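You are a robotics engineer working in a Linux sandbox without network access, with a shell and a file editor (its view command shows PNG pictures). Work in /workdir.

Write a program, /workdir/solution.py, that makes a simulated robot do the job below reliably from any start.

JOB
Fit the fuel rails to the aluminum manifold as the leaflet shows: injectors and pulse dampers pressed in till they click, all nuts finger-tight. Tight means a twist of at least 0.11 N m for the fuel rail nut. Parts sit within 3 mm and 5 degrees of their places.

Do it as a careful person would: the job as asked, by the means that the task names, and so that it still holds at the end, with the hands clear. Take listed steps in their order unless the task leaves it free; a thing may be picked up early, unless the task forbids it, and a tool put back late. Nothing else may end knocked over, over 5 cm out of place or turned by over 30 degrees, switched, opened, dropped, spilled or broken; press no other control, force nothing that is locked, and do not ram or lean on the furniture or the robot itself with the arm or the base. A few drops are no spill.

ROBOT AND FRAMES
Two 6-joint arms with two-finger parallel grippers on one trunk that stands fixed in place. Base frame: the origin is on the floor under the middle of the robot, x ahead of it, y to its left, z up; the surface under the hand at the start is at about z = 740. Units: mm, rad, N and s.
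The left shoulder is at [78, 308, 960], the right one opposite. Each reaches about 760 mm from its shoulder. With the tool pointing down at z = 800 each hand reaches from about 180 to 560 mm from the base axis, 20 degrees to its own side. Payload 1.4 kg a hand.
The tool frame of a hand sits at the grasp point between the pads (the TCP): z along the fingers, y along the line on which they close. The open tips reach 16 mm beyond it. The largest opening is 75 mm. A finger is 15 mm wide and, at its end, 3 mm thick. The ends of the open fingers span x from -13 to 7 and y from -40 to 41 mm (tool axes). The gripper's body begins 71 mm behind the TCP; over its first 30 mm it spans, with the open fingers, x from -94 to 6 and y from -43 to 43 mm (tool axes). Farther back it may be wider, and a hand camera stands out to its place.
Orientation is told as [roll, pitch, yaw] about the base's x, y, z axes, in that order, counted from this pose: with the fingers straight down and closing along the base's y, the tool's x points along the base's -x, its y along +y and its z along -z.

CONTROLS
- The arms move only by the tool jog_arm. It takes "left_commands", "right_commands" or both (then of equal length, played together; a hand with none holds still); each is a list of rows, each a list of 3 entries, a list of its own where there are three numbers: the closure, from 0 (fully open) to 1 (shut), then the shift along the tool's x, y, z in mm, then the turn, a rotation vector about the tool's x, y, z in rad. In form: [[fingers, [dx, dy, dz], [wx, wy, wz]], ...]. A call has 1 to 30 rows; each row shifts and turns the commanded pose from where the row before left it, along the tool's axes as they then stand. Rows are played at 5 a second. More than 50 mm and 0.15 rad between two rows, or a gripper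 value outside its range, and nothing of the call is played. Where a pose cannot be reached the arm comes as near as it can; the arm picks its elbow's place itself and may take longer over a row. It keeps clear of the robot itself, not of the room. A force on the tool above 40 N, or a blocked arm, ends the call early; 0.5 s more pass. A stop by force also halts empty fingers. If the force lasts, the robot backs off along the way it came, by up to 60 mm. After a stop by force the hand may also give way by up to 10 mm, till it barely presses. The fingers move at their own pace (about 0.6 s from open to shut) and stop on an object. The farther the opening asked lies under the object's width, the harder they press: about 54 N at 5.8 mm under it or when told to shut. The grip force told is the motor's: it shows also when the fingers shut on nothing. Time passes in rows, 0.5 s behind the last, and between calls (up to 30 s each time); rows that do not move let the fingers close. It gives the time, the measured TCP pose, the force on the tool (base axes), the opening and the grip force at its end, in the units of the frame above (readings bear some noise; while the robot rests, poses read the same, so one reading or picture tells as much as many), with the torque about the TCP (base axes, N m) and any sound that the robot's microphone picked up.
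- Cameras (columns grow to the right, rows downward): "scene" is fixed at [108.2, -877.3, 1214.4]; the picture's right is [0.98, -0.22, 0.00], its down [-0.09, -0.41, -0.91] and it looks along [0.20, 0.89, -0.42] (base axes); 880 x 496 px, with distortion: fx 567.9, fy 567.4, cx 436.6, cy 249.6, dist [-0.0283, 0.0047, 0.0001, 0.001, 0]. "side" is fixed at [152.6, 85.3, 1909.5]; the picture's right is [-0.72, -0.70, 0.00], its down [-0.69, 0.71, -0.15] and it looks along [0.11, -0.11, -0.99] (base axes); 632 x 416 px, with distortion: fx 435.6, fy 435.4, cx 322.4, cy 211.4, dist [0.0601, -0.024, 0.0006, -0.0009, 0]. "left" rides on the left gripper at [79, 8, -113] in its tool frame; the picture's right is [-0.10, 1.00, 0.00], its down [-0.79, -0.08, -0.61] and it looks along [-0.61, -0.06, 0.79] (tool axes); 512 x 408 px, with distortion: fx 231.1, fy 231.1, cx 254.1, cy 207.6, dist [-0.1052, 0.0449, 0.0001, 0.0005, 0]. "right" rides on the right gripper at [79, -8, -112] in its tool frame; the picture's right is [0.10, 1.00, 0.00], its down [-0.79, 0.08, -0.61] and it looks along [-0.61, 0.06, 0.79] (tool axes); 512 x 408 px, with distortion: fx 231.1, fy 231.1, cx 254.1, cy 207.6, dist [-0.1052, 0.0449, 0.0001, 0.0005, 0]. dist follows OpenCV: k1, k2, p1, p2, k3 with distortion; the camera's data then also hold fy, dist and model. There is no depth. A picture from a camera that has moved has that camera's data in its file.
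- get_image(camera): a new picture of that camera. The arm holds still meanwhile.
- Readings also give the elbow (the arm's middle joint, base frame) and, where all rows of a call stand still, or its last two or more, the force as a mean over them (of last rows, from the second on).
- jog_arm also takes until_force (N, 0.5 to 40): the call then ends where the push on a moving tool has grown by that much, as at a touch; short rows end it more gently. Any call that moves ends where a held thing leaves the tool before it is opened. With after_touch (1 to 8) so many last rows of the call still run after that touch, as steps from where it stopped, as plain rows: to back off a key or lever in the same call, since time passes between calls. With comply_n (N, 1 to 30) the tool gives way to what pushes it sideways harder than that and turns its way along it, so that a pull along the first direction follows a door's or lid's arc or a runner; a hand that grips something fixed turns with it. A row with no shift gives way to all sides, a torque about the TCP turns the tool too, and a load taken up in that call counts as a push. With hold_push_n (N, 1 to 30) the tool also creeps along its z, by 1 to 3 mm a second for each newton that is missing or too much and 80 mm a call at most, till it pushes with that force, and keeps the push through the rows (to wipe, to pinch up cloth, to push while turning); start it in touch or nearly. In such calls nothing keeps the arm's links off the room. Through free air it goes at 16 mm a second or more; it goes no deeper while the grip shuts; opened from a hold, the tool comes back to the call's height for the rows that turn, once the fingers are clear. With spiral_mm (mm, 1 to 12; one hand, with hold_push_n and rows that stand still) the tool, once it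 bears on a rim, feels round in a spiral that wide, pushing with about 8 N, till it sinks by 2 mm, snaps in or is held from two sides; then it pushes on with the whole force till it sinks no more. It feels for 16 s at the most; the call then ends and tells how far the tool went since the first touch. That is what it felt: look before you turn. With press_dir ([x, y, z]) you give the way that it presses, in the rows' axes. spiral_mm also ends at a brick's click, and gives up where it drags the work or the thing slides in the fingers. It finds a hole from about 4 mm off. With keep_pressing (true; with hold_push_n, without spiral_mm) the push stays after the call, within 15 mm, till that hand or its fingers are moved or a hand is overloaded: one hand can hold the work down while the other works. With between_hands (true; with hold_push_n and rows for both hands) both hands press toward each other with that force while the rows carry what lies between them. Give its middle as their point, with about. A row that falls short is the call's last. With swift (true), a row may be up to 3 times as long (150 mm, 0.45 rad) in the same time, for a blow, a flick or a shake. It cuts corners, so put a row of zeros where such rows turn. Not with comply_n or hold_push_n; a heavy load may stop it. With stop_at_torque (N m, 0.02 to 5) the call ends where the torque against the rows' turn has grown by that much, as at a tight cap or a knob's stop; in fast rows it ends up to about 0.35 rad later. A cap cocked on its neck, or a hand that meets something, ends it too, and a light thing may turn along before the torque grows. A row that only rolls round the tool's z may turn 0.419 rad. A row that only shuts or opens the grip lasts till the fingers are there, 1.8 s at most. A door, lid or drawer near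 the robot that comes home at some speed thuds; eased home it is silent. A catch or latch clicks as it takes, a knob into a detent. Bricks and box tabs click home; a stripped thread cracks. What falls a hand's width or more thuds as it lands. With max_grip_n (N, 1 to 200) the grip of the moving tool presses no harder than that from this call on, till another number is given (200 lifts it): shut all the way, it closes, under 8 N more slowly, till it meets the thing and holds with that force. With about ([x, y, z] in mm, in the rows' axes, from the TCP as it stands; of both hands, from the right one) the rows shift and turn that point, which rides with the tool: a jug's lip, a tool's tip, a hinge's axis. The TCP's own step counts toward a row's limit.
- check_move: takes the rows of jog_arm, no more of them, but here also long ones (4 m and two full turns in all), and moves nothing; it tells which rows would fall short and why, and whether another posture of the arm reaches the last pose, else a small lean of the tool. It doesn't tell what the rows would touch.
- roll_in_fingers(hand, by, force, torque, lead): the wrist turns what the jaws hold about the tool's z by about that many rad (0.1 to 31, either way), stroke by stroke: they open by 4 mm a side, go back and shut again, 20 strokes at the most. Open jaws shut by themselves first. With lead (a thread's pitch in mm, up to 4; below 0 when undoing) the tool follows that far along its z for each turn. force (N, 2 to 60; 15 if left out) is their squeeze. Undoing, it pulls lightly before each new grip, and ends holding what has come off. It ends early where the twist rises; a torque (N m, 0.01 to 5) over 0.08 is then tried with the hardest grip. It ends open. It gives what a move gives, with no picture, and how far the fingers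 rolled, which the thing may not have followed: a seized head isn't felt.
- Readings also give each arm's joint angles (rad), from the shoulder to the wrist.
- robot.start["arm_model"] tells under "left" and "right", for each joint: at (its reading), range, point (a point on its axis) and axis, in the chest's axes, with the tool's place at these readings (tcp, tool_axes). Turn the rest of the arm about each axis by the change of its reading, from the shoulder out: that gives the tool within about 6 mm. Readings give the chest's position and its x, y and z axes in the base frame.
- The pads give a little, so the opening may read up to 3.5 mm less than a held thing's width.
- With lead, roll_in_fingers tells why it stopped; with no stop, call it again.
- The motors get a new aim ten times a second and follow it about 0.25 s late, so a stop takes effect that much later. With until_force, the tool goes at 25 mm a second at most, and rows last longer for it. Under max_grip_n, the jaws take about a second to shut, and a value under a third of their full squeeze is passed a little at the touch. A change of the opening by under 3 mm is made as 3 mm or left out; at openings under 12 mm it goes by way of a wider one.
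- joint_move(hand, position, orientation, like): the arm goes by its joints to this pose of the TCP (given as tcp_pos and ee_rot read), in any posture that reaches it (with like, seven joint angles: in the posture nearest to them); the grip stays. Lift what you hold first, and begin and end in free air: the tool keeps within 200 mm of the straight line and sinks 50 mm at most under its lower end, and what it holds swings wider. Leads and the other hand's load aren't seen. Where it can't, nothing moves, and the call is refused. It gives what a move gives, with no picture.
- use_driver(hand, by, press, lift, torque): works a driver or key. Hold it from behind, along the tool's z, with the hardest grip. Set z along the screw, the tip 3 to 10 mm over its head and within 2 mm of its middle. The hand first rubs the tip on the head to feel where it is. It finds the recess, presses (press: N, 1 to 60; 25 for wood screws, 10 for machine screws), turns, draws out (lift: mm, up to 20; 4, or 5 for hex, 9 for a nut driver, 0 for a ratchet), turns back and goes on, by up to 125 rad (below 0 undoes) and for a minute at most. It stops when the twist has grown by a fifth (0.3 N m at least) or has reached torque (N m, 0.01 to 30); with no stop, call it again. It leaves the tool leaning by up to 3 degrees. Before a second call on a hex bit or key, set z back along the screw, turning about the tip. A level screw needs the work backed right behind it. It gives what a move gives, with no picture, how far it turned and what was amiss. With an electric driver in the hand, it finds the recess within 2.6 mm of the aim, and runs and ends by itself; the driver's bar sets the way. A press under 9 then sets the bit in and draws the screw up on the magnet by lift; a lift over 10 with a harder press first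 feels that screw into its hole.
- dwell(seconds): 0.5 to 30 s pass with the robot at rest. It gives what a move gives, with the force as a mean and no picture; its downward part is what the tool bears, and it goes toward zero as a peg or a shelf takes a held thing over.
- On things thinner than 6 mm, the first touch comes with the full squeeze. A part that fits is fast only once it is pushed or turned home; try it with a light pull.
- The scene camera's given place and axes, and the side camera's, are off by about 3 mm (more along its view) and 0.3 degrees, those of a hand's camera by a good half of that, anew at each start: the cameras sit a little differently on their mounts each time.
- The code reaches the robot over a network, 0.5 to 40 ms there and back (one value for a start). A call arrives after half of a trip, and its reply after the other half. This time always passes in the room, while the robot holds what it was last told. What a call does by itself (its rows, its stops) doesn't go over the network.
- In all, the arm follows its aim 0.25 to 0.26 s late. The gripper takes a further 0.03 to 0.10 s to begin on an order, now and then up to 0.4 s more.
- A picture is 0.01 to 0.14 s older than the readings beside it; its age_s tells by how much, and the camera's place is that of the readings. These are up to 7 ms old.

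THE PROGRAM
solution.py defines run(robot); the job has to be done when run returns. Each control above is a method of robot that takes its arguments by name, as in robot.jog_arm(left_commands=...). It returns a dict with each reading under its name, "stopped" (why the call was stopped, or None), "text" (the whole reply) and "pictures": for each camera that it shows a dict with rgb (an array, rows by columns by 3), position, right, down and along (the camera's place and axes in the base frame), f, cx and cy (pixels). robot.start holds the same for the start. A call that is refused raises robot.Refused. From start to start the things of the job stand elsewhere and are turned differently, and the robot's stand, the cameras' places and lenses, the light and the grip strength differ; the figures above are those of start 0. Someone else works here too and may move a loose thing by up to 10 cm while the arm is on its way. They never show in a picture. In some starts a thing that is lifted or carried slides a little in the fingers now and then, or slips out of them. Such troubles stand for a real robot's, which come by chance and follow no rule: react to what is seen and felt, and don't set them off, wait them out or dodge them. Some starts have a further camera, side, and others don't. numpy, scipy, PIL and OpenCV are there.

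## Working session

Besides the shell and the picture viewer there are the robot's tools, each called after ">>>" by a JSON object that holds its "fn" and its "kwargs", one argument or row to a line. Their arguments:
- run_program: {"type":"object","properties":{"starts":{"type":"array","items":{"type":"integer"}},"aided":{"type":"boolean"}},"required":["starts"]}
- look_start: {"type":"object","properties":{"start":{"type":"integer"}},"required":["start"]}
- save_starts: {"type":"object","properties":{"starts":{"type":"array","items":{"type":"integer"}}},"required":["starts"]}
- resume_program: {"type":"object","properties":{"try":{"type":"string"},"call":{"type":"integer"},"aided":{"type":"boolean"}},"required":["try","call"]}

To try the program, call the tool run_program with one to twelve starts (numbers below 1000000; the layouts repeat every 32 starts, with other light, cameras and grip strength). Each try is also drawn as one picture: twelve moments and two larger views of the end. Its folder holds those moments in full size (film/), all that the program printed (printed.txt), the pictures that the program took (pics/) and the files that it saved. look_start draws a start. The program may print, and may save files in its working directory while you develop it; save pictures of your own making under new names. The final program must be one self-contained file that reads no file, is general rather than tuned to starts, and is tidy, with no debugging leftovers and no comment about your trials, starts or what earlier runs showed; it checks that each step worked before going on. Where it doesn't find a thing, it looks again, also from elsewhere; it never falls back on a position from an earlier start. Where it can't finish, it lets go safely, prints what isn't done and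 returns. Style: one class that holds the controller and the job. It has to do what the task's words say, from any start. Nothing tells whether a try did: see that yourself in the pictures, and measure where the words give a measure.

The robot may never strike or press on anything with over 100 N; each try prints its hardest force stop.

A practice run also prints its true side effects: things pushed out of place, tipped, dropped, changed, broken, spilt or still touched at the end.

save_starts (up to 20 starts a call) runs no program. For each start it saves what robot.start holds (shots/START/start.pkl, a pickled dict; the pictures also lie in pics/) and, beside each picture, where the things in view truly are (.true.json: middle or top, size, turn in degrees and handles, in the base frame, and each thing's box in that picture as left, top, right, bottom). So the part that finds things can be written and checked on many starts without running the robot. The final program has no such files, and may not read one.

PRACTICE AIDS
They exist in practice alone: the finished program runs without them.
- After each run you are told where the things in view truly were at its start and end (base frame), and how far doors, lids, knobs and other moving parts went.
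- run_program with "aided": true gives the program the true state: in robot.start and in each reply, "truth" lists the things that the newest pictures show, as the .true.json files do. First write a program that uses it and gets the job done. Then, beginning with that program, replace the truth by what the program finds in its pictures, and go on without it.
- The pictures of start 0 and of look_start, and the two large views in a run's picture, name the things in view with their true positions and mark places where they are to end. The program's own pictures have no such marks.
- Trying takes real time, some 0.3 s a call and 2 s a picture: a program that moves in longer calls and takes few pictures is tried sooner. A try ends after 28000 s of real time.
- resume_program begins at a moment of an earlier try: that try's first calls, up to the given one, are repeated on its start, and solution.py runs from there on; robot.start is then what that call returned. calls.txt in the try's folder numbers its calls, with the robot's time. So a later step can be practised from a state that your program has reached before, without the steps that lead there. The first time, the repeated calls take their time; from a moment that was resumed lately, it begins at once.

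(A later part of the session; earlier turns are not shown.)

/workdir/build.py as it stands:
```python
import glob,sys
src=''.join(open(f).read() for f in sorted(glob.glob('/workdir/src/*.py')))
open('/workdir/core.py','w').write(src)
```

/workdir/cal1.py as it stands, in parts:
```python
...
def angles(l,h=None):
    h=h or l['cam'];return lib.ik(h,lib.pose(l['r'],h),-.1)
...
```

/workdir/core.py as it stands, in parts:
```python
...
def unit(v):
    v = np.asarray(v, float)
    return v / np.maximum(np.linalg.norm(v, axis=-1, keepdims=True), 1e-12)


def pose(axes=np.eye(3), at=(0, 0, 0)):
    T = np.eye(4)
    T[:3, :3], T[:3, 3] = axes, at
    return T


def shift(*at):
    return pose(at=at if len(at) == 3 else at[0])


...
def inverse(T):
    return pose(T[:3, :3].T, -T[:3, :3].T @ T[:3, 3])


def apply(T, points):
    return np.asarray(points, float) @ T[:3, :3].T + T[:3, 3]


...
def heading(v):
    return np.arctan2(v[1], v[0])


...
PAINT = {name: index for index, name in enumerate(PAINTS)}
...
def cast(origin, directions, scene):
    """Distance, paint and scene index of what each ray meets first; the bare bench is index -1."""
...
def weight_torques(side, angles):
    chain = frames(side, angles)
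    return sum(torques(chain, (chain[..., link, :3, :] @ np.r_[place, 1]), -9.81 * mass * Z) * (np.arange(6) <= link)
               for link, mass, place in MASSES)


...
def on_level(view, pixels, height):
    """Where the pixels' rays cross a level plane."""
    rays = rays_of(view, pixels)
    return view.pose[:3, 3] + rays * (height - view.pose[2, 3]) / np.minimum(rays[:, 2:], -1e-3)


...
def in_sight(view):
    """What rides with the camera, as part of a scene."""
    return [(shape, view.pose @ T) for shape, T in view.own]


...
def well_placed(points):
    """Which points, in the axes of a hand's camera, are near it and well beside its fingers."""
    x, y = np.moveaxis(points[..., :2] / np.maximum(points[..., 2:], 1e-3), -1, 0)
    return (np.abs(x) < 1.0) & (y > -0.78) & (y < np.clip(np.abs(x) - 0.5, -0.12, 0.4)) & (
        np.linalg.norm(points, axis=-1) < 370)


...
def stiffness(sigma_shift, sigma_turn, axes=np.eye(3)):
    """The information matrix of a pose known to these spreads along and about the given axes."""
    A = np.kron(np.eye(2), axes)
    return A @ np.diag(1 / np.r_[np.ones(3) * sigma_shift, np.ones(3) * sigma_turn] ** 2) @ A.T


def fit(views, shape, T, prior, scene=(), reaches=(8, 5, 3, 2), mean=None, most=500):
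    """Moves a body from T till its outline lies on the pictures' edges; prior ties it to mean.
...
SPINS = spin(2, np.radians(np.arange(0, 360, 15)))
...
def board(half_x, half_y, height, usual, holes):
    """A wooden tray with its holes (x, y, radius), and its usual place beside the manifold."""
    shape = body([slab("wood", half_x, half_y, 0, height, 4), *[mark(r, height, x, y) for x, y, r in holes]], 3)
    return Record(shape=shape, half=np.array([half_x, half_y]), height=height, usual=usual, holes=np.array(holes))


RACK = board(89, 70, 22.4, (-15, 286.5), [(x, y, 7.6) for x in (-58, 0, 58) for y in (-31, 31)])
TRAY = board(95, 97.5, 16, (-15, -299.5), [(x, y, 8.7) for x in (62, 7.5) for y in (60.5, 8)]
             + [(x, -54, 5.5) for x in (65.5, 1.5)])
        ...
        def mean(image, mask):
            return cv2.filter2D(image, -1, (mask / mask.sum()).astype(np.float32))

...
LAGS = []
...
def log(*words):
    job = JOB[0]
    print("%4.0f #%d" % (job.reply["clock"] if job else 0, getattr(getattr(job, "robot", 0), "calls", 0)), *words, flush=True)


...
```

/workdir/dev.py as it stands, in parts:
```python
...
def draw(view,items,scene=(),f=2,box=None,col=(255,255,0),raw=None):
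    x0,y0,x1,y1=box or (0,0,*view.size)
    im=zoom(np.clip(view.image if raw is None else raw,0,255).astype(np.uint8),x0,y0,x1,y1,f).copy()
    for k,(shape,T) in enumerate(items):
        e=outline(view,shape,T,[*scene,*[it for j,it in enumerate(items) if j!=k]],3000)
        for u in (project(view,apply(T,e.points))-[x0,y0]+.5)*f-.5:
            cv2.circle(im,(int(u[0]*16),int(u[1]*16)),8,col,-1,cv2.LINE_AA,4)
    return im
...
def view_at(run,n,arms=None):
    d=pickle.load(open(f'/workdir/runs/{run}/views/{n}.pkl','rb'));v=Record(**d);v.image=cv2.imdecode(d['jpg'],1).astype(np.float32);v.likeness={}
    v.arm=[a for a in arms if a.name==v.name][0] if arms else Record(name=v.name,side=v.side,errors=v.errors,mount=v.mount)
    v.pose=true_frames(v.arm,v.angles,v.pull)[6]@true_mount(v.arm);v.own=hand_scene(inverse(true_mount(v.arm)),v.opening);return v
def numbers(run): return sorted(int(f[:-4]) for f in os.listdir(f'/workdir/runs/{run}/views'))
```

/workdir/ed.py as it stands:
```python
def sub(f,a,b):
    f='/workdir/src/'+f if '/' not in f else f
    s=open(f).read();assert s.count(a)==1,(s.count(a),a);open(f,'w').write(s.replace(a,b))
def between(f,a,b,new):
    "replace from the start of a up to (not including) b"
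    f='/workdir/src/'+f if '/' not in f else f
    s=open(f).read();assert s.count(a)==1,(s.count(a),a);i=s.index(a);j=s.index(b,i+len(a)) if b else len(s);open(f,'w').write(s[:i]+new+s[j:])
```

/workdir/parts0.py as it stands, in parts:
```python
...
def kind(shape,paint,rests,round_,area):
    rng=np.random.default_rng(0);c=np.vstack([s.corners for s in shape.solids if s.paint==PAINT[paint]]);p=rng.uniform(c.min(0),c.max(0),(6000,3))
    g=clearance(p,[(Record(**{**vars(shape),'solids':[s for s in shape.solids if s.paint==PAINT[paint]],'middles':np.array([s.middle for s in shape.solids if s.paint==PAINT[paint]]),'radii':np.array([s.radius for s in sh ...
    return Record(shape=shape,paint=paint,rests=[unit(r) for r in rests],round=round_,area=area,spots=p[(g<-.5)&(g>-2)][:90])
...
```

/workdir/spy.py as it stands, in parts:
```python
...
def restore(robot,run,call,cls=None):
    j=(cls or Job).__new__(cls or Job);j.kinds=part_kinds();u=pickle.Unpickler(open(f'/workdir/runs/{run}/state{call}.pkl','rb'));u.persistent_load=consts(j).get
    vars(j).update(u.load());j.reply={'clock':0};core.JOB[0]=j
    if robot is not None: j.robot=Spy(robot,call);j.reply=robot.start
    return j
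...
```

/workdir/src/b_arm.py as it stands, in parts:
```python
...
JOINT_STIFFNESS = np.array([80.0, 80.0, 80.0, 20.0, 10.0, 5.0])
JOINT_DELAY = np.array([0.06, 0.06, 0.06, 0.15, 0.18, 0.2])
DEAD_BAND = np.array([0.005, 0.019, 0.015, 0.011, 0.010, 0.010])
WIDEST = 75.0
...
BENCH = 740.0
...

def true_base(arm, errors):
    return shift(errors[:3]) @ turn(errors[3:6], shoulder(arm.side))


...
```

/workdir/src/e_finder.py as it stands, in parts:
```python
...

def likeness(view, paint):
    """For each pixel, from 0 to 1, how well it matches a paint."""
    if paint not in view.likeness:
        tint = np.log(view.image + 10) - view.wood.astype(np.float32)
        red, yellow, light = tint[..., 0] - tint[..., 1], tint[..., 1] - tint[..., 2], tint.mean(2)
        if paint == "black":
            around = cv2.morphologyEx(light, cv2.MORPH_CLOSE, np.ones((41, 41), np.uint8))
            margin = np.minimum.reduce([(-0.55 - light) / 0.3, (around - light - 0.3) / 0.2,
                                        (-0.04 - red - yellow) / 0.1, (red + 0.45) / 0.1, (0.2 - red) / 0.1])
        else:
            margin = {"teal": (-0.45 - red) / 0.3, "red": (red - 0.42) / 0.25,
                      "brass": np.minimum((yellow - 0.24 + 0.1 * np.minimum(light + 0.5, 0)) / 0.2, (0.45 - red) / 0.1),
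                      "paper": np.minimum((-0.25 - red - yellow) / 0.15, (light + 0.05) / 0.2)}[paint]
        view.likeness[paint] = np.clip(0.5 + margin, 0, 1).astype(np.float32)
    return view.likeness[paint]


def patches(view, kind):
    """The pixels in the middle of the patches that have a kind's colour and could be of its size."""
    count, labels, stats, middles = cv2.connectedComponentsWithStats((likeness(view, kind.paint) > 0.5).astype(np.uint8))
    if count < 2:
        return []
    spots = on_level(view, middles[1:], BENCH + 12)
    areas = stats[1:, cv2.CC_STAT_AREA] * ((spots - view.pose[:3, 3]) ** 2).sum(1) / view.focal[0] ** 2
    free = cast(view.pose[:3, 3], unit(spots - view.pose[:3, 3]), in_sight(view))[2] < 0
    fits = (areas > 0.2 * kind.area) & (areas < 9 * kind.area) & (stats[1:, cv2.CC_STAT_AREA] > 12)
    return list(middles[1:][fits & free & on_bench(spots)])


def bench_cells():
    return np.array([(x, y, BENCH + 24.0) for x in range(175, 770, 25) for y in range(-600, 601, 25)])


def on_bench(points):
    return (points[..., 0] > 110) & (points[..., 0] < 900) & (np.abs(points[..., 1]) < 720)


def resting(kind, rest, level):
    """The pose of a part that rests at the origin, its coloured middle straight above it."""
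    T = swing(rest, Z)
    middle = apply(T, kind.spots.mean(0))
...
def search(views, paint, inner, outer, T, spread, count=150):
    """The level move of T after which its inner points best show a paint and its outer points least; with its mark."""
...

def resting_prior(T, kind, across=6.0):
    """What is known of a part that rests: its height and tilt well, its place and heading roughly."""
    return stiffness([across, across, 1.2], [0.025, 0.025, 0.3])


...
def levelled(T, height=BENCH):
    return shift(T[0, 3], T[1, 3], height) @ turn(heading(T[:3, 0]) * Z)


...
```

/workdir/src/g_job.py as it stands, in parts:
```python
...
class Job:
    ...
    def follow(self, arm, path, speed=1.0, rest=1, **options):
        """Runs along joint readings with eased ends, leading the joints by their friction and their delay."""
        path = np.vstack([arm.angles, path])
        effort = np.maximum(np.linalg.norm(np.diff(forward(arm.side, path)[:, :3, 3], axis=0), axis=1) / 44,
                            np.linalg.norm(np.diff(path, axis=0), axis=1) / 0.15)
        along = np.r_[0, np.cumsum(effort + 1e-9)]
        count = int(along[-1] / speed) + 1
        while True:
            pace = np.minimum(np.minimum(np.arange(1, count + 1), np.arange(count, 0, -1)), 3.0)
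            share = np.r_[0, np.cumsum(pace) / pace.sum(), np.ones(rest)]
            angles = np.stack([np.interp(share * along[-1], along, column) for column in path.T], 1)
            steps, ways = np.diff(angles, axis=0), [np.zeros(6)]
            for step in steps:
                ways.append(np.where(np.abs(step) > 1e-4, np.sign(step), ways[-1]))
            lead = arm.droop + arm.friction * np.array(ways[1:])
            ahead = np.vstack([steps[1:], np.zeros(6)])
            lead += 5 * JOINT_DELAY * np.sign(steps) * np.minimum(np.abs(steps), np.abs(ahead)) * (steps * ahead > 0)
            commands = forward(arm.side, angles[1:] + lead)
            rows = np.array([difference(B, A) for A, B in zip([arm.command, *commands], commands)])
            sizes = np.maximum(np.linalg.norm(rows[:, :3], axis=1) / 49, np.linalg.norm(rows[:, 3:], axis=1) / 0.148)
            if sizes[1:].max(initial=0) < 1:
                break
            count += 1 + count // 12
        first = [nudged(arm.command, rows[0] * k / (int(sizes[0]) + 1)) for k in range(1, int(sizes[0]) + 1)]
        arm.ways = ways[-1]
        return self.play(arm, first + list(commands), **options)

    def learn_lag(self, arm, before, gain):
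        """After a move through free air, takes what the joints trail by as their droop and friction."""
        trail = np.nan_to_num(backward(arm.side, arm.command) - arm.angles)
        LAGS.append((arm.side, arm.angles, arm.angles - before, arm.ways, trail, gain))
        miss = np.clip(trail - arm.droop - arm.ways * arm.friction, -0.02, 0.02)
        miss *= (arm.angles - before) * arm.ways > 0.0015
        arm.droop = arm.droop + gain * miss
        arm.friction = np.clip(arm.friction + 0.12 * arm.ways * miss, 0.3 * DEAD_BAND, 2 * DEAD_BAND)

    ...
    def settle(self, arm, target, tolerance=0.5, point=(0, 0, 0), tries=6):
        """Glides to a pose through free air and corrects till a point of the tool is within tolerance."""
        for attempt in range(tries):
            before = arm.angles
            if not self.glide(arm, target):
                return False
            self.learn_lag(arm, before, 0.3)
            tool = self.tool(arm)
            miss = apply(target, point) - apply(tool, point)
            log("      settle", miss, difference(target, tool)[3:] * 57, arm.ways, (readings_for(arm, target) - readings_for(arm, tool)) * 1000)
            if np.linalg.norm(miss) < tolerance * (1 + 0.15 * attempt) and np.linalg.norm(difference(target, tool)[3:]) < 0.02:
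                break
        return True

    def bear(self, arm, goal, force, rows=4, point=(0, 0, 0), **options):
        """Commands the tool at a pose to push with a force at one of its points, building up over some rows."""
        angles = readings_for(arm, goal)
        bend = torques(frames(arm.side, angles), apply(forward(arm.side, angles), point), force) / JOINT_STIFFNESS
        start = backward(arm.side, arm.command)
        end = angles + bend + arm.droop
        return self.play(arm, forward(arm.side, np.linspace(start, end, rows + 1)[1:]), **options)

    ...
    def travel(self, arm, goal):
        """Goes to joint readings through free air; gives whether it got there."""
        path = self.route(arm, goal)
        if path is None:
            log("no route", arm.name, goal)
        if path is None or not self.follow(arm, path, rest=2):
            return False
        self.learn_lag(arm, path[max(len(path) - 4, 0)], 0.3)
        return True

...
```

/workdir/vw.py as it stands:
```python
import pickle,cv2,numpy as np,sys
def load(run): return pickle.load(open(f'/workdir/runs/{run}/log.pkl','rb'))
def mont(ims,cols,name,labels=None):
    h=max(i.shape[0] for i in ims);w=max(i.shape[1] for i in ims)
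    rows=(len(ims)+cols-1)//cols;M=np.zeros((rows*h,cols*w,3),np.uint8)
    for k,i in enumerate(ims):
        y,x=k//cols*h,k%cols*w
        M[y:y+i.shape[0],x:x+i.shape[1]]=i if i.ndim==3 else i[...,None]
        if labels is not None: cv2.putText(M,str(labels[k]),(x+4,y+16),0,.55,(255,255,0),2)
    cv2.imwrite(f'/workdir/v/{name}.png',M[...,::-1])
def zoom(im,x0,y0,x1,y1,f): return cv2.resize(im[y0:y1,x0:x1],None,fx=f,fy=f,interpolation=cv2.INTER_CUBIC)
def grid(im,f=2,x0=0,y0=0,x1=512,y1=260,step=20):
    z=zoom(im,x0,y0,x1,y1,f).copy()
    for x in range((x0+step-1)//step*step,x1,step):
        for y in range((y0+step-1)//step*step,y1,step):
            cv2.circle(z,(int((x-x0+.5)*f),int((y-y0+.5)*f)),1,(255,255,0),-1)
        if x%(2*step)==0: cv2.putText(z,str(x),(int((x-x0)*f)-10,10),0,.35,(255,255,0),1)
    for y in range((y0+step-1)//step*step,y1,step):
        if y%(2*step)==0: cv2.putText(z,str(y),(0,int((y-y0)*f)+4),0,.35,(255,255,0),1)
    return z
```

>>> {"fn": "run_program", "kwargs": {
  "starts": [0,3,8,13,22,31]
}}

```text
start 0: the program ran to its end; ended at 210 s after 110 calls; force stops 0; side effects: none; picture: runs/012_start0/film.png
truly, at the start (base frame, mm): rail spacer middle [225.0, -273.0, 758.0], turned 24.0 degrees; rail spacer middle [182.0, -139.0, 758.0], turned -68.0 degrees; rail spacer middle [273.0, -24.0, 758.0], turned 93.0 degrees; rail spacer middle [511.0, -248.0, 758.0], turned 125.0 degrees; fuel rail middle [210.0, 196.0, 761.0], turned -94.0 degrees; fuel rail middle [230.0, -103.0, 761.0], turned -90.0 degrees; fuel injector middle [480.0, 485.0, 749.0], turned -16.0 degrees; fuel injector middle [571.0, 298.0, 749.0], turned 160.0 degrees; fuel injector middle [303.0, 241.0, 749.0], turned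 75.0 degrees; fuel injector middle [385.0, 305.0, 780.0], turned -90.0 degrees; fuel injector middle [278.0, 370.0, 749.0], turned -32.0 degrees; fuel injector middle [370.0, 472.0, 749.0], turned -8.0 degrees; fuel rail nut middle [280.0, -394.0, 745.0], turned -89.0 degrees; fuel rail nut middle [319.0, -246.0, 761.0], turned -76.0 degrees; fuel rail nut middle [314.0, -395.0, 745.0], turned -66.0 degrees; fuel rail nut middle [337.0, -125.0, 745.0], turned -96.0 degrees
truly, at the end (base frame, mm): rail spacer middle [225.0, -273.0, 758.0], turned 24.0 degrees; rail spacer middle [182.0, -139.0, 758.0], turned -68.0 degrees; rail spacer middle [273.0, -24.0, 758.0], turned 93.0 degrees; rail spacer middle [511.0, -248.0, 758.0], turned 125.0 degrees; fuel rail middle [210.0, 196.0, 761.0], turned -94.0 degrees; fuel rail middle [230.0, -103.0, 761.0], turned -90.0 degrees; fuel injector middle [480.0, 485.0, 749.0], turned -16.0 degrees; fuel injector middle [571.0, 298.0, 749.0], turned 160.0 degrees; fuel injector middle [303.0, 241.0, 749.0], turned 75.0 degrees; fuel injector middle [385.0, 305.0, 780.0], turned -90.0 degrees; fuel injector middle [278.0, 370.0, 749.0], turned -32.0 degrees; fuel injector middle [370.0, 472.0, 749.0], turned -8.0 degrees; fuel rail nut middle [280.0, -394.0, 745.0], turned -89.0 degrees; fuel rail nut middle [319.0, -246.0, 761.0], turned -76.0 degrees; fuel rail nut middle [314.0, -395.0, 745.0], turned -66.0 degrees; fuel rail nut middle [337.0, -125.0, 745.0], turned -96.0 degrees

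start 3: the program ran to its end; ended at 205 s after 112 calls; force stops 0; side effects: none; picture: runs/012_start3/film.png
truly, at the start (base frame, mm): rail spacer middle [439.0, -451.0, 758.0], turned 118.0 degrees; rail spacer middle [571.0, -319.0, 758.0], turned 93.0 degrees; rail spacer middle [508.0, -299.0, 758.0], turned 141.0 degrees; rail spacer middle [250.0, -318.0, 758.0], turned 7.0 degrees; fuel rail middle [204.0, 352.0, 761.0], turned -92.0 degrees; fuel rail middle [226.0, -128.0, 761.0], turned -80.0 degrees; fuel injector middle [283.0, 380.0, 749.0], turned -129.0 degrees; fuel injector middle [491.0, 394.0, 749.0], turned -140.0 degrees; fuel injector middle [595.0, 253.0, 749.0], turned -170.0 degrees; fuel injector middle [592.0, 47.0, 749.0], turned 33.0 degrees; fuel injector middle [384.0, 397.0, 749.0], turned -123.0 degrees; fuel injector middle [224.0, 130.0, 749.0], turned -49.0 degrees; fuel rail nut middle [405.0, -414.0, 747.0], turned -89.0 degrees; fuel rail nut middle [333.0, -274.0, 761.0], turned -77.0 degrees; fuel rail nut middle [524.0, -415.0, 745.0], turned 171.0 degrees; fuel rail nut middle [475.0, -449.0, 745.0], turned 30.0 degrees
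truly, at the end (base frame, mm): rail spacer middle [439.0, -451.0, 758.0], turned 118.0 degrees; rail spacer middle [571.0, -319.0, 758.0], turned 93.0 degrees; rail spacer middle [508.0, -299.0, 758.0], turned 141.0 degrees; rail spacer middle [250.0, -318.0, 758.0], turned 7.0 degrees; fuel rail middle [204.0, 352.0, 761.0], turned -92.0 degrees; fuel rail middle [226.0, -128.0, 761.0], turned -80.0 degrees; fuel injector middle [283.0, 380.0, 749.0], turned -129.0 degrees; fuel injector middle [491.0, 394.0, 749.0], turned -140.0 degrees; fuel injector middle [595.0, 253.0, 749.0], turned -170.0 degrees; fuel injector middle [592.0, 47.0, 749.0], turned 33.0 degrees; fuel injector middle [384.0, 397.0, 749.0], turned -123.0 degrees; fuel injector middle [224.0, 130.0, 749.0], turned -49.0 degrees; fuel rail nut middle [405.0, -414.0, 747.0], turned -89.0 degrees; fuel rail nut middle [333.0, -274.0, 761.0], turned -77.0 degrees; fuel rail nut middle [524.0, -415.0, 745.0], turned 171.0 degrees; fuel rail nut middle [475.0, -449.0, 745.0], turned 30.0 degrees

start 8: the program ran to its end; ended at 227 s after 114 calls; force stops 0; side effects: none; picture: runs/012_start8/film.png
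truly, at the start (base frame, mm): rail spacer middle [330.0, -226.0, 758.0], turned 159.0 degrees; rail spacer middle [700.0, -286.0, 758.0], turned 68.0 degrees; rail spacer middle [751.0, -386.0, 758.0], turned 62.0 degrees; rail spacer middle [624.0, -555.0, 758.0], turned -1.0 degrees; fuel rail middle [367.0, 59.0, 761.0], turned 95.0 degrees; fuel rail middle [385.0, -221.0, 761.0], turned -93.0 degrees; fuel injector middle [709.0, 66.0, 749.0], turned 16.0 degrees; fuel injector middle [467.0, 79.0, 749.0], turned -135.0 degrees; fuel injector middle [386.0, 259.0, 749.0], turned 140.0 degrees; fuel injector middle [544.0, 341.0, 749.0], turned 84.0 degrees; fuel injector middle [690.0, -66.0, 749.0], turned -111.0 degrees; fuel injector middle [628.0, 78.0, 749.0], turned -8.0 degrees; fuel rail nut middle [329.0, -147.0, 745.0], turned -90.0 degrees; fuel rail nut middle [495.0, -393.0, 761.0], turned -76.0 degrees; fuel rail nut middle [606.0, -282.0, 745.0], turned 149.0 degrees; fuel rail nut middle [456.0, -454.0, 761.0], turned 105.0 degrees
truly, at the end (base frame, mm): rail spacer middle [330.0, -226.0, 758.0], turned 159.0 degrees; rail spacer middle [700.0, -286.0, 758.0], turned 68.0 degrees; rail spacer middle [751.0, -386.0, 758.0], turned 62.0 degrees; rail spacer middle [624.0, -555.0, 758.0], turned -1.0 degrees; fuel rail middle [367.0, 59.0, 761.0], turned 95.0 degrees; fuel rail middle [385.0, -221.0, 761.0], turned -93.0 degrees; fuel injector middle [709.0, 66.0, 749.0], turned 16.0 degrees; fuel injector middle [467.0, 79.0, 749.0], turned -135.0 degrees; fuel injector middle [386.0, 259.0, 749.0], turned 140.0 degrees; fuel injector middle [544.0, 341.0, 749.0], turned 84.0 degrees; fuel injector middle [690.0, -66.0, 749.0], turned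 -111.0 degrees; fuel injector middle [628.0, 78.0, 749.0], turned -8.0 degrees; fuel rail nut middle [329.0, -147.0, 745.0], turned -90.0 degrees; fuel rail nut middle [495.0, -393.0, 761.0], turned -76.0 degrees; fuel rail nut middle [606.0, -282.0, 745.0], turned 149.0 degrees; fuel rail nut middle [456.0, -454.0, 761.0], turned 105.0 degrees

start 13: the program ran to its end; ended at 205 s after 114 calls; force stops 0; side effects: none; picture: runs/012_start13/film.png
truly, at the start (base frame, mm): rail spacer middle [271.0, -404.0, 758.0], turned -122.0 degrees; rail spacer middle [252.0, -227.0, 758.0], turned 139.0 degrees; rail spacer middle [423.0, -240.0, 760.0], turned 54.0 degrees; rail spacer middle [537.0, -117.0, 758.0], turned 151.0 degrees; fuel rail middle [219.0, 253.0, 761.0], turned -87.0 degrees; fuel rail middle [214.0, -69.0, 761.0], turned -90.0 degrees; fuel injector middle [525.0, 353.0, 749.0], turned 162.0 degrees; fuel injector middle [421.0, 251.0, 749.0], turned 63.0 degrees; fuel injector middle [297.0, 257.0, 749.0], turned 29.0 degrees; fuel injector middle [417.0, 476.0, 749.0], turned 90.0 degrees; fuel injector middle [571.0, 53.0, 749.0], turned 105.0 degrees; fuel injector middle [595.0, 244.0, 749.0], turned 97.0 degrees; fuel rail nut middle [371.0, -211.0, 761.0], turned -95.0 degrees; fuel rail nut middle [333.0, -224.0, 761.0], turned -77.0 degrees; fuel rail nut middle [336.0, -310.0, 761.0], turned 57.0 degrees; fuel rail nut middle [507.0, -291.0, 745.0], turned 119.0 degrees
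truly, at the end (base frame, mm): rail spacer middle [271.0, -404.0, 758.0], turned -122.0 degrees; rail spacer middle [252.0, -227.0, 758.0], turned 139.0 degrees; rail spacer middle [423.0, -240.0, 760.0], turned 54.0 degrees; rail spacer middle [537.0, -117.0, 758.0], turned 151.0 degrees; fuel rail middle [219.0, 253.0, 761.0], turned -87.0 degrees; fuel rail middle [214.0, -69.0, 761.0], turned -90.0 degrees; fuel injector middle [525.0, 353.0, 749.0], turned 162.0 degrees; fuel injector middle [421.0, 251.0, 749.0], turned 63.0 degrees; fuel injector middle [297.0, 257.0, 749.0], turned 29.0 degrees; fuel injector middle [417.0, 476.0, 749.0], turned 90.0 degrees; fuel injector middle [571.0, 53.0, 749.0], turned 105.0 degrees; fuel injector middle [595.0, 244.0, 749.0], turned 97.0 degrees; fuel rail nut middle [371.0, -211.0, 761.0], turned -95.0 degrees; fuel rail nut middle [333.0, -224.0, 761.0], turned -77.0 degrees; fuel rail nut middle [336.0, -310.0, 761.0], turned 57.0 degrees; fuel rail nut middle [507.0, -291.0, 745.0], turned 119.0 degrees

start 22: the program ran to its end; ended at 210 s after 113 calls; force stops 0; side effects: none; picture: runs/012_start22/film.png
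truly, at the start (base frame, mm): rail spacer middle [420.0, -385.0, 758.0], turned -22.0 degrees; rail spacer middle [542.0, -30.0, 758.0], turned 137.0 degrees; rail spacer middle [411.0, -348.0, 758.0], turned 76.0 degrees; rail spacer middle [311.0, -341.0, 758.0], turned 33.0 degrees; fuel rail middle [253.0, 181.0, 761.0], turned 90.0 degrees; fuel rail middle [206.0, -123.0, 761.0], turned -88.0 degrees; fuel injector middle [523.0, 380.0, 749.0], turned 102.0 degrees; fuel injector middle [450.0, 565.0, 749.0], turned -3.0 degrees; fuel injector middle [544.0, 309.0, 749.0], turned 62.0 degrees; fuel injector middle [556.0, 156.0, 749.0], turned -38.0 degrees; fuel injector middle [206.0, 528.0, 749.0], turned 148.0 degrees; fuel injector middle [237.0, 364.0, 749.0], turned -164.0 degrees; fuel rail nut middle [193.0, 64.0, 745.0], turned 150.0 degrees; fuel rail nut middle [333.0, -174.0, 761.0], turned -77.0 degrees; fuel rail nut middle [530.0, -105.0, 745.0], turned 125.0 degrees; pulse damper middle [539.0, 14.0, 754.0], turned 89.0 degrees
truly, at the end (base frame, mm): rail spacer middle [420.0, -385.0, 758.0], turned -22.0 degrees; rail spacer middle [542.0, -30.0, 758.0], turned 137.0 degrees; rail spacer middle [411.0, -348.0, 758.0], turned 76.0 degrees; rail spacer middle [311.0, -341.0, 758.0], turned 33.0 degrees; fuel rail middle [253.0, 181.0, 761.0], turned 90.0 degrees; fuel rail middle [206.0, -123.0, 761.0], turned -88.0 degrees; fuel injector middle [523.0, 380.0, 749.0], turned 102.0 degrees; fuel injector middle [450.0, 565.0, 749.0], turned -3.0 degrees; fuel injector middle [544.0, 309.0, 749.0], turned 62.0 degrees; fuel injector middle [556.0, 156.0, 749.0], turned -38.0 degrees; fuel injector middle [206.0, 528.0, 749.0], turned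 148.0 degrees; fuel injector middle [237.0, 364.0, 749.0], turned -164.0 degrees; fuel rail nut middle [193.0, 64.0, 745.0], turned 150.0 degrees; fuel rail nut middle [333.0, -174.0, 761.0], turned -77.0 degrees; fuel rail nut middle [530.0, -105.0, 745.0], turned 125.0 degrees; pulse damper middle [539.0, 14.0, 754.0], turned 89.0 degrees

start 31: the program ran to its end; ended at 212 s after 118 calls; force stops 0; side effects: none; picture: runs/012_start31/film.png
truly, at the start (base frame, mm): rail spacer middle [711.0, -140.0, 758.0], turned 165.0 degrees; rail spacer middle [382.0, 171.0, 758.0], turned 151.0 degrees; rail spacer middle [611.0, -356.0, 758.0], turned 10.0 degrees; rail spacer middle [547.0, -82.0, 758.0], turned -70.0 degrees; fuel rail middle [351.0, 347.0, 761.0], turned -89.0 degrees; fuel rail middle [380.0, -53.0, 761.0], turned -90.0 degrees; fuel injector middle [518.0, 550.0, 749.0], turned 116.0 degrees; fuel injector middle [677.0, 177.0, 749.0], turned 148.0 degrees; fuel injector middle [676.0, 329.0, 749.0], turned -74.0 degrees; fuel injector middle [423.0, 492.0, 749.0], turned 43.0 degrees; fuel injector middle [454.0, 295.0, 749.0], turned 20.0 degrees; fuel injector middle [424.0, 373.0, 749.0], turned -24.0 degrees; fuel rail nut middle [323.0, 136.0, 745.0], turned 120.0 degrees; fuel rail nut middle [481.0, -195.0, 761.0], turned -72.0 degrees; fuel rail nut middle [474.0, -164.0, 761.0], turned -74.0 degrees; fuel rail nut middle [333.0, -4.0, 745.0], turned -156.0 degrees
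truly, at the end (base frame, mm): rail spacer middle [711.0, -140.0, 758.0], turned 165.0 degrees; rail spacer middle [382.0, 171.0, 758.0], turned 151.0 degrees; rail spacer middle [611.0, -356.0, 758.0], turned 10.0 degrees; rail spacer middle [547.0, -82.0, 758.0], turned -70.0 degrees; fuel rail middle [351.0, 347.0, 761.0], turned -89.0 degrees; fuel rail middle [380.0, -53.0, 761.0], turned -90.0 degrees; fuel injector middle [518.0, 550.0, 749.0], turned 116.0 degrees; fuel injector middle [677.0, 177.0, 749.0], turned 148.0 degrees; fuel injector middle [676.0, 329.0, 749.0], turned -74.0 degrees; fuel injector middle [423.0, 492.0, 749.0], turned 43.0 degrees; fuel injector middle [454.0, 295.0, 749.0], turned 20.0 degrees; fuel injector middle [424.0, 373.0, 749.0], turned -24.0 degrees; fuel rail nut middle [323.0, 136.0, 745.0], turned 120.0 degrees; fuel rail nut middle [481.0, -195.0, 761.0], turned -72.0 degrees; fuel rail nut middle [474.0, -164.0, 761.0], turned -74.0 degrees; fuel rail nut middle [333.0, -4.0, 745.0], turned -156.0 degrees
```

```bash
cd /workdir && export OMP_NUM_THREADS=1 && for n in 0 3 8 13 22 31; do f=runs/012_start$n/out.txt; echo "$n: $(grep -c ' sweep' $f) sweeps; $(grep -E 'leaflet|CHECK' $f | tr '\n' ' ' | cut -c1-150) $(grep -A1 CHECK $f | tail -1)"; grep -E "STOP|REFUS|no route|Trace|>>" $f | cut -c1-250; done; grep " sweep" runs/012_start8/out.txt | cut -c1-50 | tr '\n' ';'; python - <<'E'
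from dev import *
np.set_printoptions(precision=1)
first=[];rest=[]
for n in (0,3,8,13,22,31):
    L=pickle.load(open(f'runs/012_start{n}/lags.pkl','rb'))
    for side in (1,-1):
        M=[l for l in L if l[0]==side];q,dq,w,t=[np.array([l[k] for l in M]) for k in (1,2,3,4)];G=weight_torques(side,q);out=[]
        for k in range(6):
            m=dq[:,k]*w[:,k]>.0015
            A=np.c_[np.ones(m.sum()),w[m,k]]
            if k in(1,2,3): A=np.c_[A,G[m,k]-G[m,k].mean(),w[m,k]*(np.abs(G[m,k])-np.abs(G[m,k]).mean())]
            x=np.linalg.lstsq(A,t[m,k]*1e3,rcond=None)[0];out.append(f'{x} {np.std(A@x-t[m,k]*1e3):.1f}')
        print(n,side,'|'.join(out).replace('  ',' '))
    prev=''
    for l in open(f'runs/012_start{n}/out.txt'):
        if 'settle' in l: (rest if 'settle' in prev else first).append([float(x) for x in l.split('[')[1].split(']')[0].split()])
        prev=l
print(G.mean(0),len(first),np.std(first,0),len(rest),np.std(rest,0))
E
```

```text
0: 15 sweeps;  107 #45 leaflet 0.7003900807575081 [632.09 -28.96] 0.06902060949523503  172 #77 CHECKPOINT 77    172 #77 10.759073086
3: 15 sweeps;  103 #46 leaflet 0.5585411419128326 [665.76 -34.83] 0.004013554011805384  166 #78 CHECKPOINT 78    166 #78 9.016725846
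8: 18 sweeps;  116 #48 leaflet 0.7199353758671942 [ 754.94 -106.01] -0.02184329702578735  195 #86 CHECKPOINT 86    195 #86 11.250271706
13: 15 sweeps;  111 #54 leaflet 0.6347083397552153 [642.43 -49.38] -0.062309123953146826  171 #86 CHECKPOINT 86    171 #86 9.16486443
22: 16 sweeps;  104 #46 leaflet 0.709909209794407 [617.98 180.95] -0.018668570286164563  172 #80 CHECKPOINT 80    172 #80 9.166739517
31: 18 sweeps;   99 #46 leaflet 0.7179108285140333 [770.64 147.49] -0.15230719981690893  172 #84 CHECKPOINT 84    172 #84 8.872966151
 120 #50 sweep left 597 109 135; 123 #52 sweep left 462 105 125; 127 #54 sweep left 337 72 85; 130 #56 sweep left 252 61 70; 133 #58 sweep left 182 67 73; 137 #60 sweep left 109 29 38; 142 #62 sweep left 71 19 24; 145 #64 sweep left 47 15 17; 150 #66 sweep left 30 17 22; 157 #69 sweep right 509 111 130; 160 #71 sweep right 379 73 81; 163 #73 sweep right 298 96 110; 167 #75 sweep right 188 57 71; 173 #77 sweep right 117 33 27; 177 #79 sweep right 90 35 25; 180 #81 sweep right 65 26 17; 186 #83 sweep right 48 13 15; 191 #85 sweep right 33 11 9;0 1 [1.3 5.9] 1.8|[-3.3 19.6 -1.2 1.7] 2.8|[-1.2 13.9 2.3 0.1] 6.9|[-3.2 13.9 0.6 7.4] 4.3|[-1.2 13.4] 3.7|[-0.6 10.4] 3.4
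0 -1 [0. 7.5] 2.7|[-3.1 17.3 0.3 2.1] 3.1|[-6.3 19.2 8.7 -7.1] 4.3|[ 1.3 12.2 -6.3 1.7] 3.5|[ 2.2 10.4] 6.7|[-2.2 12.1] 2.8
3 1 [0.2 6.9] 1.7|[-1.6 17.1 -0.7 1.8] 1.4|[-1.7 13.4 -0.8 5.1] 2.7|[-1.6 11.1 2.9 3. ] 3.5|[ 0.6 13.7] 4.1|[ 1.2 10.3] 2.5
3 -1 [-0.7 5.6] 1.5|[-2.3 17.4 -0.1 2. ] 2.2|[-1.4 16.3 0.2 1.6] 3.4|[-2.5 12.7 -2.  8.3] 3.7|[ 0. 11.5] 3.8|[0.2 8.4] 2.6
8 1 [0.2 6.7] 2.2|[-2.3 21.5 -0.3 2. ] 2.9|[-2.8 14.1 -1.8 3.8] 5.0|[-1.5 12.3 -2.2 3. ] 4.4|[-1.6 10.3] 3.2|[ 0.4 10.7] 3.0
8 -1 [0.1 7.6] 3.0|[-2.5 20.3 -0.4 2.6] 3.3|[-1.9 18.3 3.6 6.7] 6.2|[-0.2 17.1 1.5 12.4] 6.2|[ 1.1 14.4] 5.3|[ 0.9 10.6] 3.3
13 1 [0.2 7.3] 1.6|[-3.5 18.5 -0.5 2.1] 2.0|[-1.2 14.8 -2.4 4.8] 2.9|[-0.4 13.4 2.1 11.4] 2.6|[-1.4 13.5] 4.0|[-0.8 8.7] 4.6
13 -1 [1. 6.6] 2.2|[-0.2 19. -0.1 1.4] 2.4|[-3.9 14. -3.9 3.9] 4.0|[ 0.2 12.5 0.5 9.7] 4.0|[-0.4 9.5] 3.8|[-0.3 10.4] 2.9
22 1 [0.9 6.1] 2.1|[-3.4 19.4 -0.4 2. ] 3.4|[-1.5 15.4 6.1 -1.7] 4.4|[-3.6 14.8 -4.9 6. ] 3.9|[-1.3 12.1] 3.7|[-1.  9.9] 2.0
22 -1 [0.5 7.1] 2.4|[-0.6 18.7 -0.7 2.4] 3.2|[-5.5 15.6 -3. -6.3] 7.0|[-1.5 13.9 -0.8 3.1] 3.6|[ 2.1 10.8] 5.2|[ 1.8 10.1] 3.1
31 1 [-0.9 4.5] 2.7|[-1.2 20.8 -0.  1.5] 3.0|[-4.4 14.7 -2.8 0.6] 5.4|[-0.1 10.7 0.9 8.6] 4.3|[ 1.8 11. ] 3.3|[-0.2 9.7] 3.2
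31 -1 [0.9 5.9] 2.0|[-2.1 21.9 -0.5 2.4] 3.1|[-3. 17.8 1.6 4. ] 5.3|[-2.3 15.4 -4.6 7. ] 4.4|[-2.6 10.3] 3.1|[-1.  9.9] 2.9
[ 0.   7.1  4.8  0.6  0.  -0. ] 72 [0.9 0.5 1.1] 106 [0.9 0.6 0.9]
```

```bash
cd /workdir && export OMP_NUM_THREADS=1
python - <<'E'
from ed import *
sub('b_arm.py','DEAD_BAND = np.array([0.005, 0.019, 0.015, 0.011, 0.010, 0.010])','DEAD_BAND = np.array([0.0065, 0.0065, 0.007, 0.01, 0.01, 0.01])')
sub('b_arm.py','def true_base(','''def joint_lag(arm, angles, ways, load=0.0):
    """How far the joints trail their commands as they move in these ways, with further torques to bear."""
    weight = weight_torques(arm.side, angles)
    friction = arm.friction + 0.16 * np.abs(weight - load) / JOINT_STIFFNESS
    return arm.droop + (load - 0.03 * weight) / JOINT_STIFFNESS + ways * friction


def true_base(''')
sub('g_job.py','lead = arm.droop + arm.friction * np.array(ways[1:])','lead = joint_lag(arm, angles[1:], np.array(ways[1:]))')
sub('g_job.py','miss = np.clip(trail - arm.droop - arm.ways * arm.friction, -0.02, 0.02)','miss = np.clip(trail - joint_lag(arm, arm.angles, arm.ways), -0.008, 0.008)')
sub('g_job.py','arm.friction + 0.12 * arm.ways * miss','arm.friction + 0.07 * arm.ways * miss')
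sub('g_job.py','''        LAGS.append((arm.side, arm.angles, arm.angles - before, arm.ways, trail, gain))
''','')
sub('g_job.py','def learn_lag(self, arm, before, gain):','def learn_lag(self, arm, before):')
sub('g_job.py','arm.droop + gain * miss','arm.droop + 0.15 * miss')
sub('g_job.py','self.learn_lag(arm, before, 0.3)','self.learn_lag(arm, before)')
sub('g_job.py','self.learn_lag(arm, path[max(len(path) - 4, 0)], 0.3)','self.learn_lag(arm, path[max(len(path) - 4, 0)])')
between('e_finder.py','def likeness(','def bench_cells','''def likeness(view, paint):
    """For each pixel, from 0 to 1, how well it matches a paint."""
    if paint not in view.likeness:
        tint = np.log(view.image + 10) - view.wood.astype(np.float32)
        red, yellow, light = tint[..., 0] - tint[..., 1], tint[..., 1] - tint[..., 2], tint.mean(2)
        if paint in ("black", "hole"):
            around = cv2.morphologyEx(light, cv2.MORPH_CLOSE, np.ones((41, 41), np.uint8))
            margin = np.minimum((-0.3 - light) / 0.3, (around - light - 0.3) / 0.3)
            if paint == "black":
                warmth = (view.image[..., 0] + 3) / (view.image[..., 2] + 3) / np.exp(view.wood[0] - view.wood[2])
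                margin = np.minimum.reduce([(-0.5 - light) / 0.3, (0.76 - warmth) / 0.15, (red + 0.45) / 0.1])
        else:
            margin = {"teal": (-0.45 - red) / 0.3, "red": (red - 0.42) / 0.25,
                      "brass": np.minimum((yellow - 0.24 + 0.1 * np.minimum(light + 0.5, 0)) / 0.2, (0.45 - red) / 0.1),
                      "paper": np.minimum((-0.25 - red - yellow) / 0.15, (light + 0.05) / 0.2)}[paint]
        view.likeness[paint] = np.clip(0.5 + margin, 0, 1).astype(np.float32)
    return view.likeness[paint]


def patches(view, kind, scene, reach):
    """The middle pixels of patches that have a kind's colour and size, and that the scene doesn't explain."""
    mask = (likeness(view, kind.paint) > 0.5).astype(np.uint8)
    coarse = cv2.dilate(mask, np.ones((9, 9), np.uint8))[1::4, 1::4]
    rows, columns = np.nonzero(coarse)
    if not len(rows):
        return []
    eye, pixels = view.pose[:3, 3], np.c_[columns, rows] * 4.0 + 1
    spots = on_level(view, pixels, BENCH + 12)
    known = ~on_bench(spots) | (np.linalg.norm(spots - eye, axis=1) > reach + 40)
    paint = cast(eye, unit(spots[~known] - eye), [*scene, *in_sight(view)])[1]
    known[~known] = np.isin(paint, [PAINT[name] for name in (kind.paint, "robot", "paper", "alloy", "hole", "seal")])
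    coarse[rows, columns] = known
    mask &= 1 - cv2.dilate(np.kron(coarse, np.ones((4, 4), np.uint8)), np.ones((3, 3), np.uint8))[:len(mask), :mask.shape[1]]
    count, _, stats, middles = cv2.connectedComponentsWithStats(cv2.morphologyEx(mask, cv2.MORPH_OPEN, np.ones((3, 3))))
    if count < 2:
        return []
    distances = np.linalg.norm(on_level(view, middles[1:], BENCH + 12) - eye, axis=1)
    areas = stats[1:, cv2.CC_STAT_AREA] * (distances / view.focal[0]) ** 2
    return list(middles[1:][(areas > 0.25 * kind.area) & (areas < 9 * kind.area) & (distances < reach)])


''')
sub('e_finder.py','def resting_prior(','''def find_board(views, board, manifold):
    """The pose of a board, by its dark holes; None where it isn't seen."""
    T = manifold @ shift(*board.usual, 0)
    views = sorted(views, key=lambda view: -well_placed(apply(inverse(view.pose) @ T, board.shape.corners)).sum())[:5]
    ring = apply(SPINS[::6], np.zeros(3)) + SPINS[::6, :3, 0] if False else SPINS[::6, :3, 0]
    inner, outer = (np.vstack([(x, y, board.height) + share * r * ring for x, y, r in board.holes]) for share in (0.5, 1.6))
    mark, T = search(views, "hole", inner, outer, T, (30, 30, 0.05), 6000)
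    found = fit(views, board.shape, T, stiffness([5, 5, 0.01], [1e-4, 1e-4, 0.05]), reaches=(4, 3, 2))
    log("board", round(mark, 2), round(found.score, 2), (inverse(manifold) @ found.pose)[:3, 3], round(heading(found.pose[:3, 0]), 3))
    return levelled(found.pose) if mark > 0.15 else None


def resting_prior(''')
sub('e_finder.py','apply(SPINS[::6], np.zeros(3)) + SPINS[::6, :3, 0] if False else ','')
E
cat > t3.py <<'E'
from spy import *
CP={0:77,3:78,8:86,13:86,22:80,31:84}
TR=pickle.load(open('truth.pkl','rb'))
def setup(n):
    r=f'012_start{n}';j=restore(None,r,CP[n]);L=int([l for l in open(f'runs/{r}/out.txt') if 'SWEEP' in l][0].split('#')[1].split()[0])
    return j,[view_at(r,k,j.arms) for k in numbers(r) if k>L]
E
python - <<'E'
from t3 import *
ims=[]
for n in CP:
    j,V=setup(n);t=time.time()
    for b in (RACK,TRAY):
        T=find_board(V,b,j.manifold);v=max(V,key=lambda view: well_placed(apply(inverse(view.pose) @ T, b.shape.corners)).sum())
        if n in(0,8,13): ims.append(draw(v,[(b.shape,T)],f=1))
print(time.time()-t);mont(ims,3,'a')
E
```

```text
   0 #0 board 0.33 0.31 [-16.44 293.43  -0.  ] -0.003
   0 #0 board 0.5 0.16 [ -28.74 -320.98   -0.  ] 0.03
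   0 #0 board 0.39 0.44 [-16.86 292.02  -0.  ] -0.002
   0 #0 board 0.45 0.21 [ -16.8  -297.86   -0.  ] 0.004
   0 #0 board 0.51 0.11 [-18.08 294.73  -0.  ] 0.003
   0 #0 board 0.42 0.13 [  -4.34 -315.11   -0.  ] 0.023
   0 #0 board 0.39 0.36 [-16.51 292.26  -0.  ] -0.01
   0 #0 board 0.54 0.17 [ -16.88 -300.58   -0.  ] -0.002
   0 #0 board 0.57 0.32 [-15.51 290.26  -0.  ] -0.002
   0 #0 board 0.54 0.36 [ -15.36 -299.27   -0.  ] 0.012
   0 #0 board 0.49 0.41 [-15.42 292.56  -0.  ] 0.004
   0 #0 board 0.36 0.23 [ -17.97 -316.6    -0.  ] 0.1
0.4545910358428955
```

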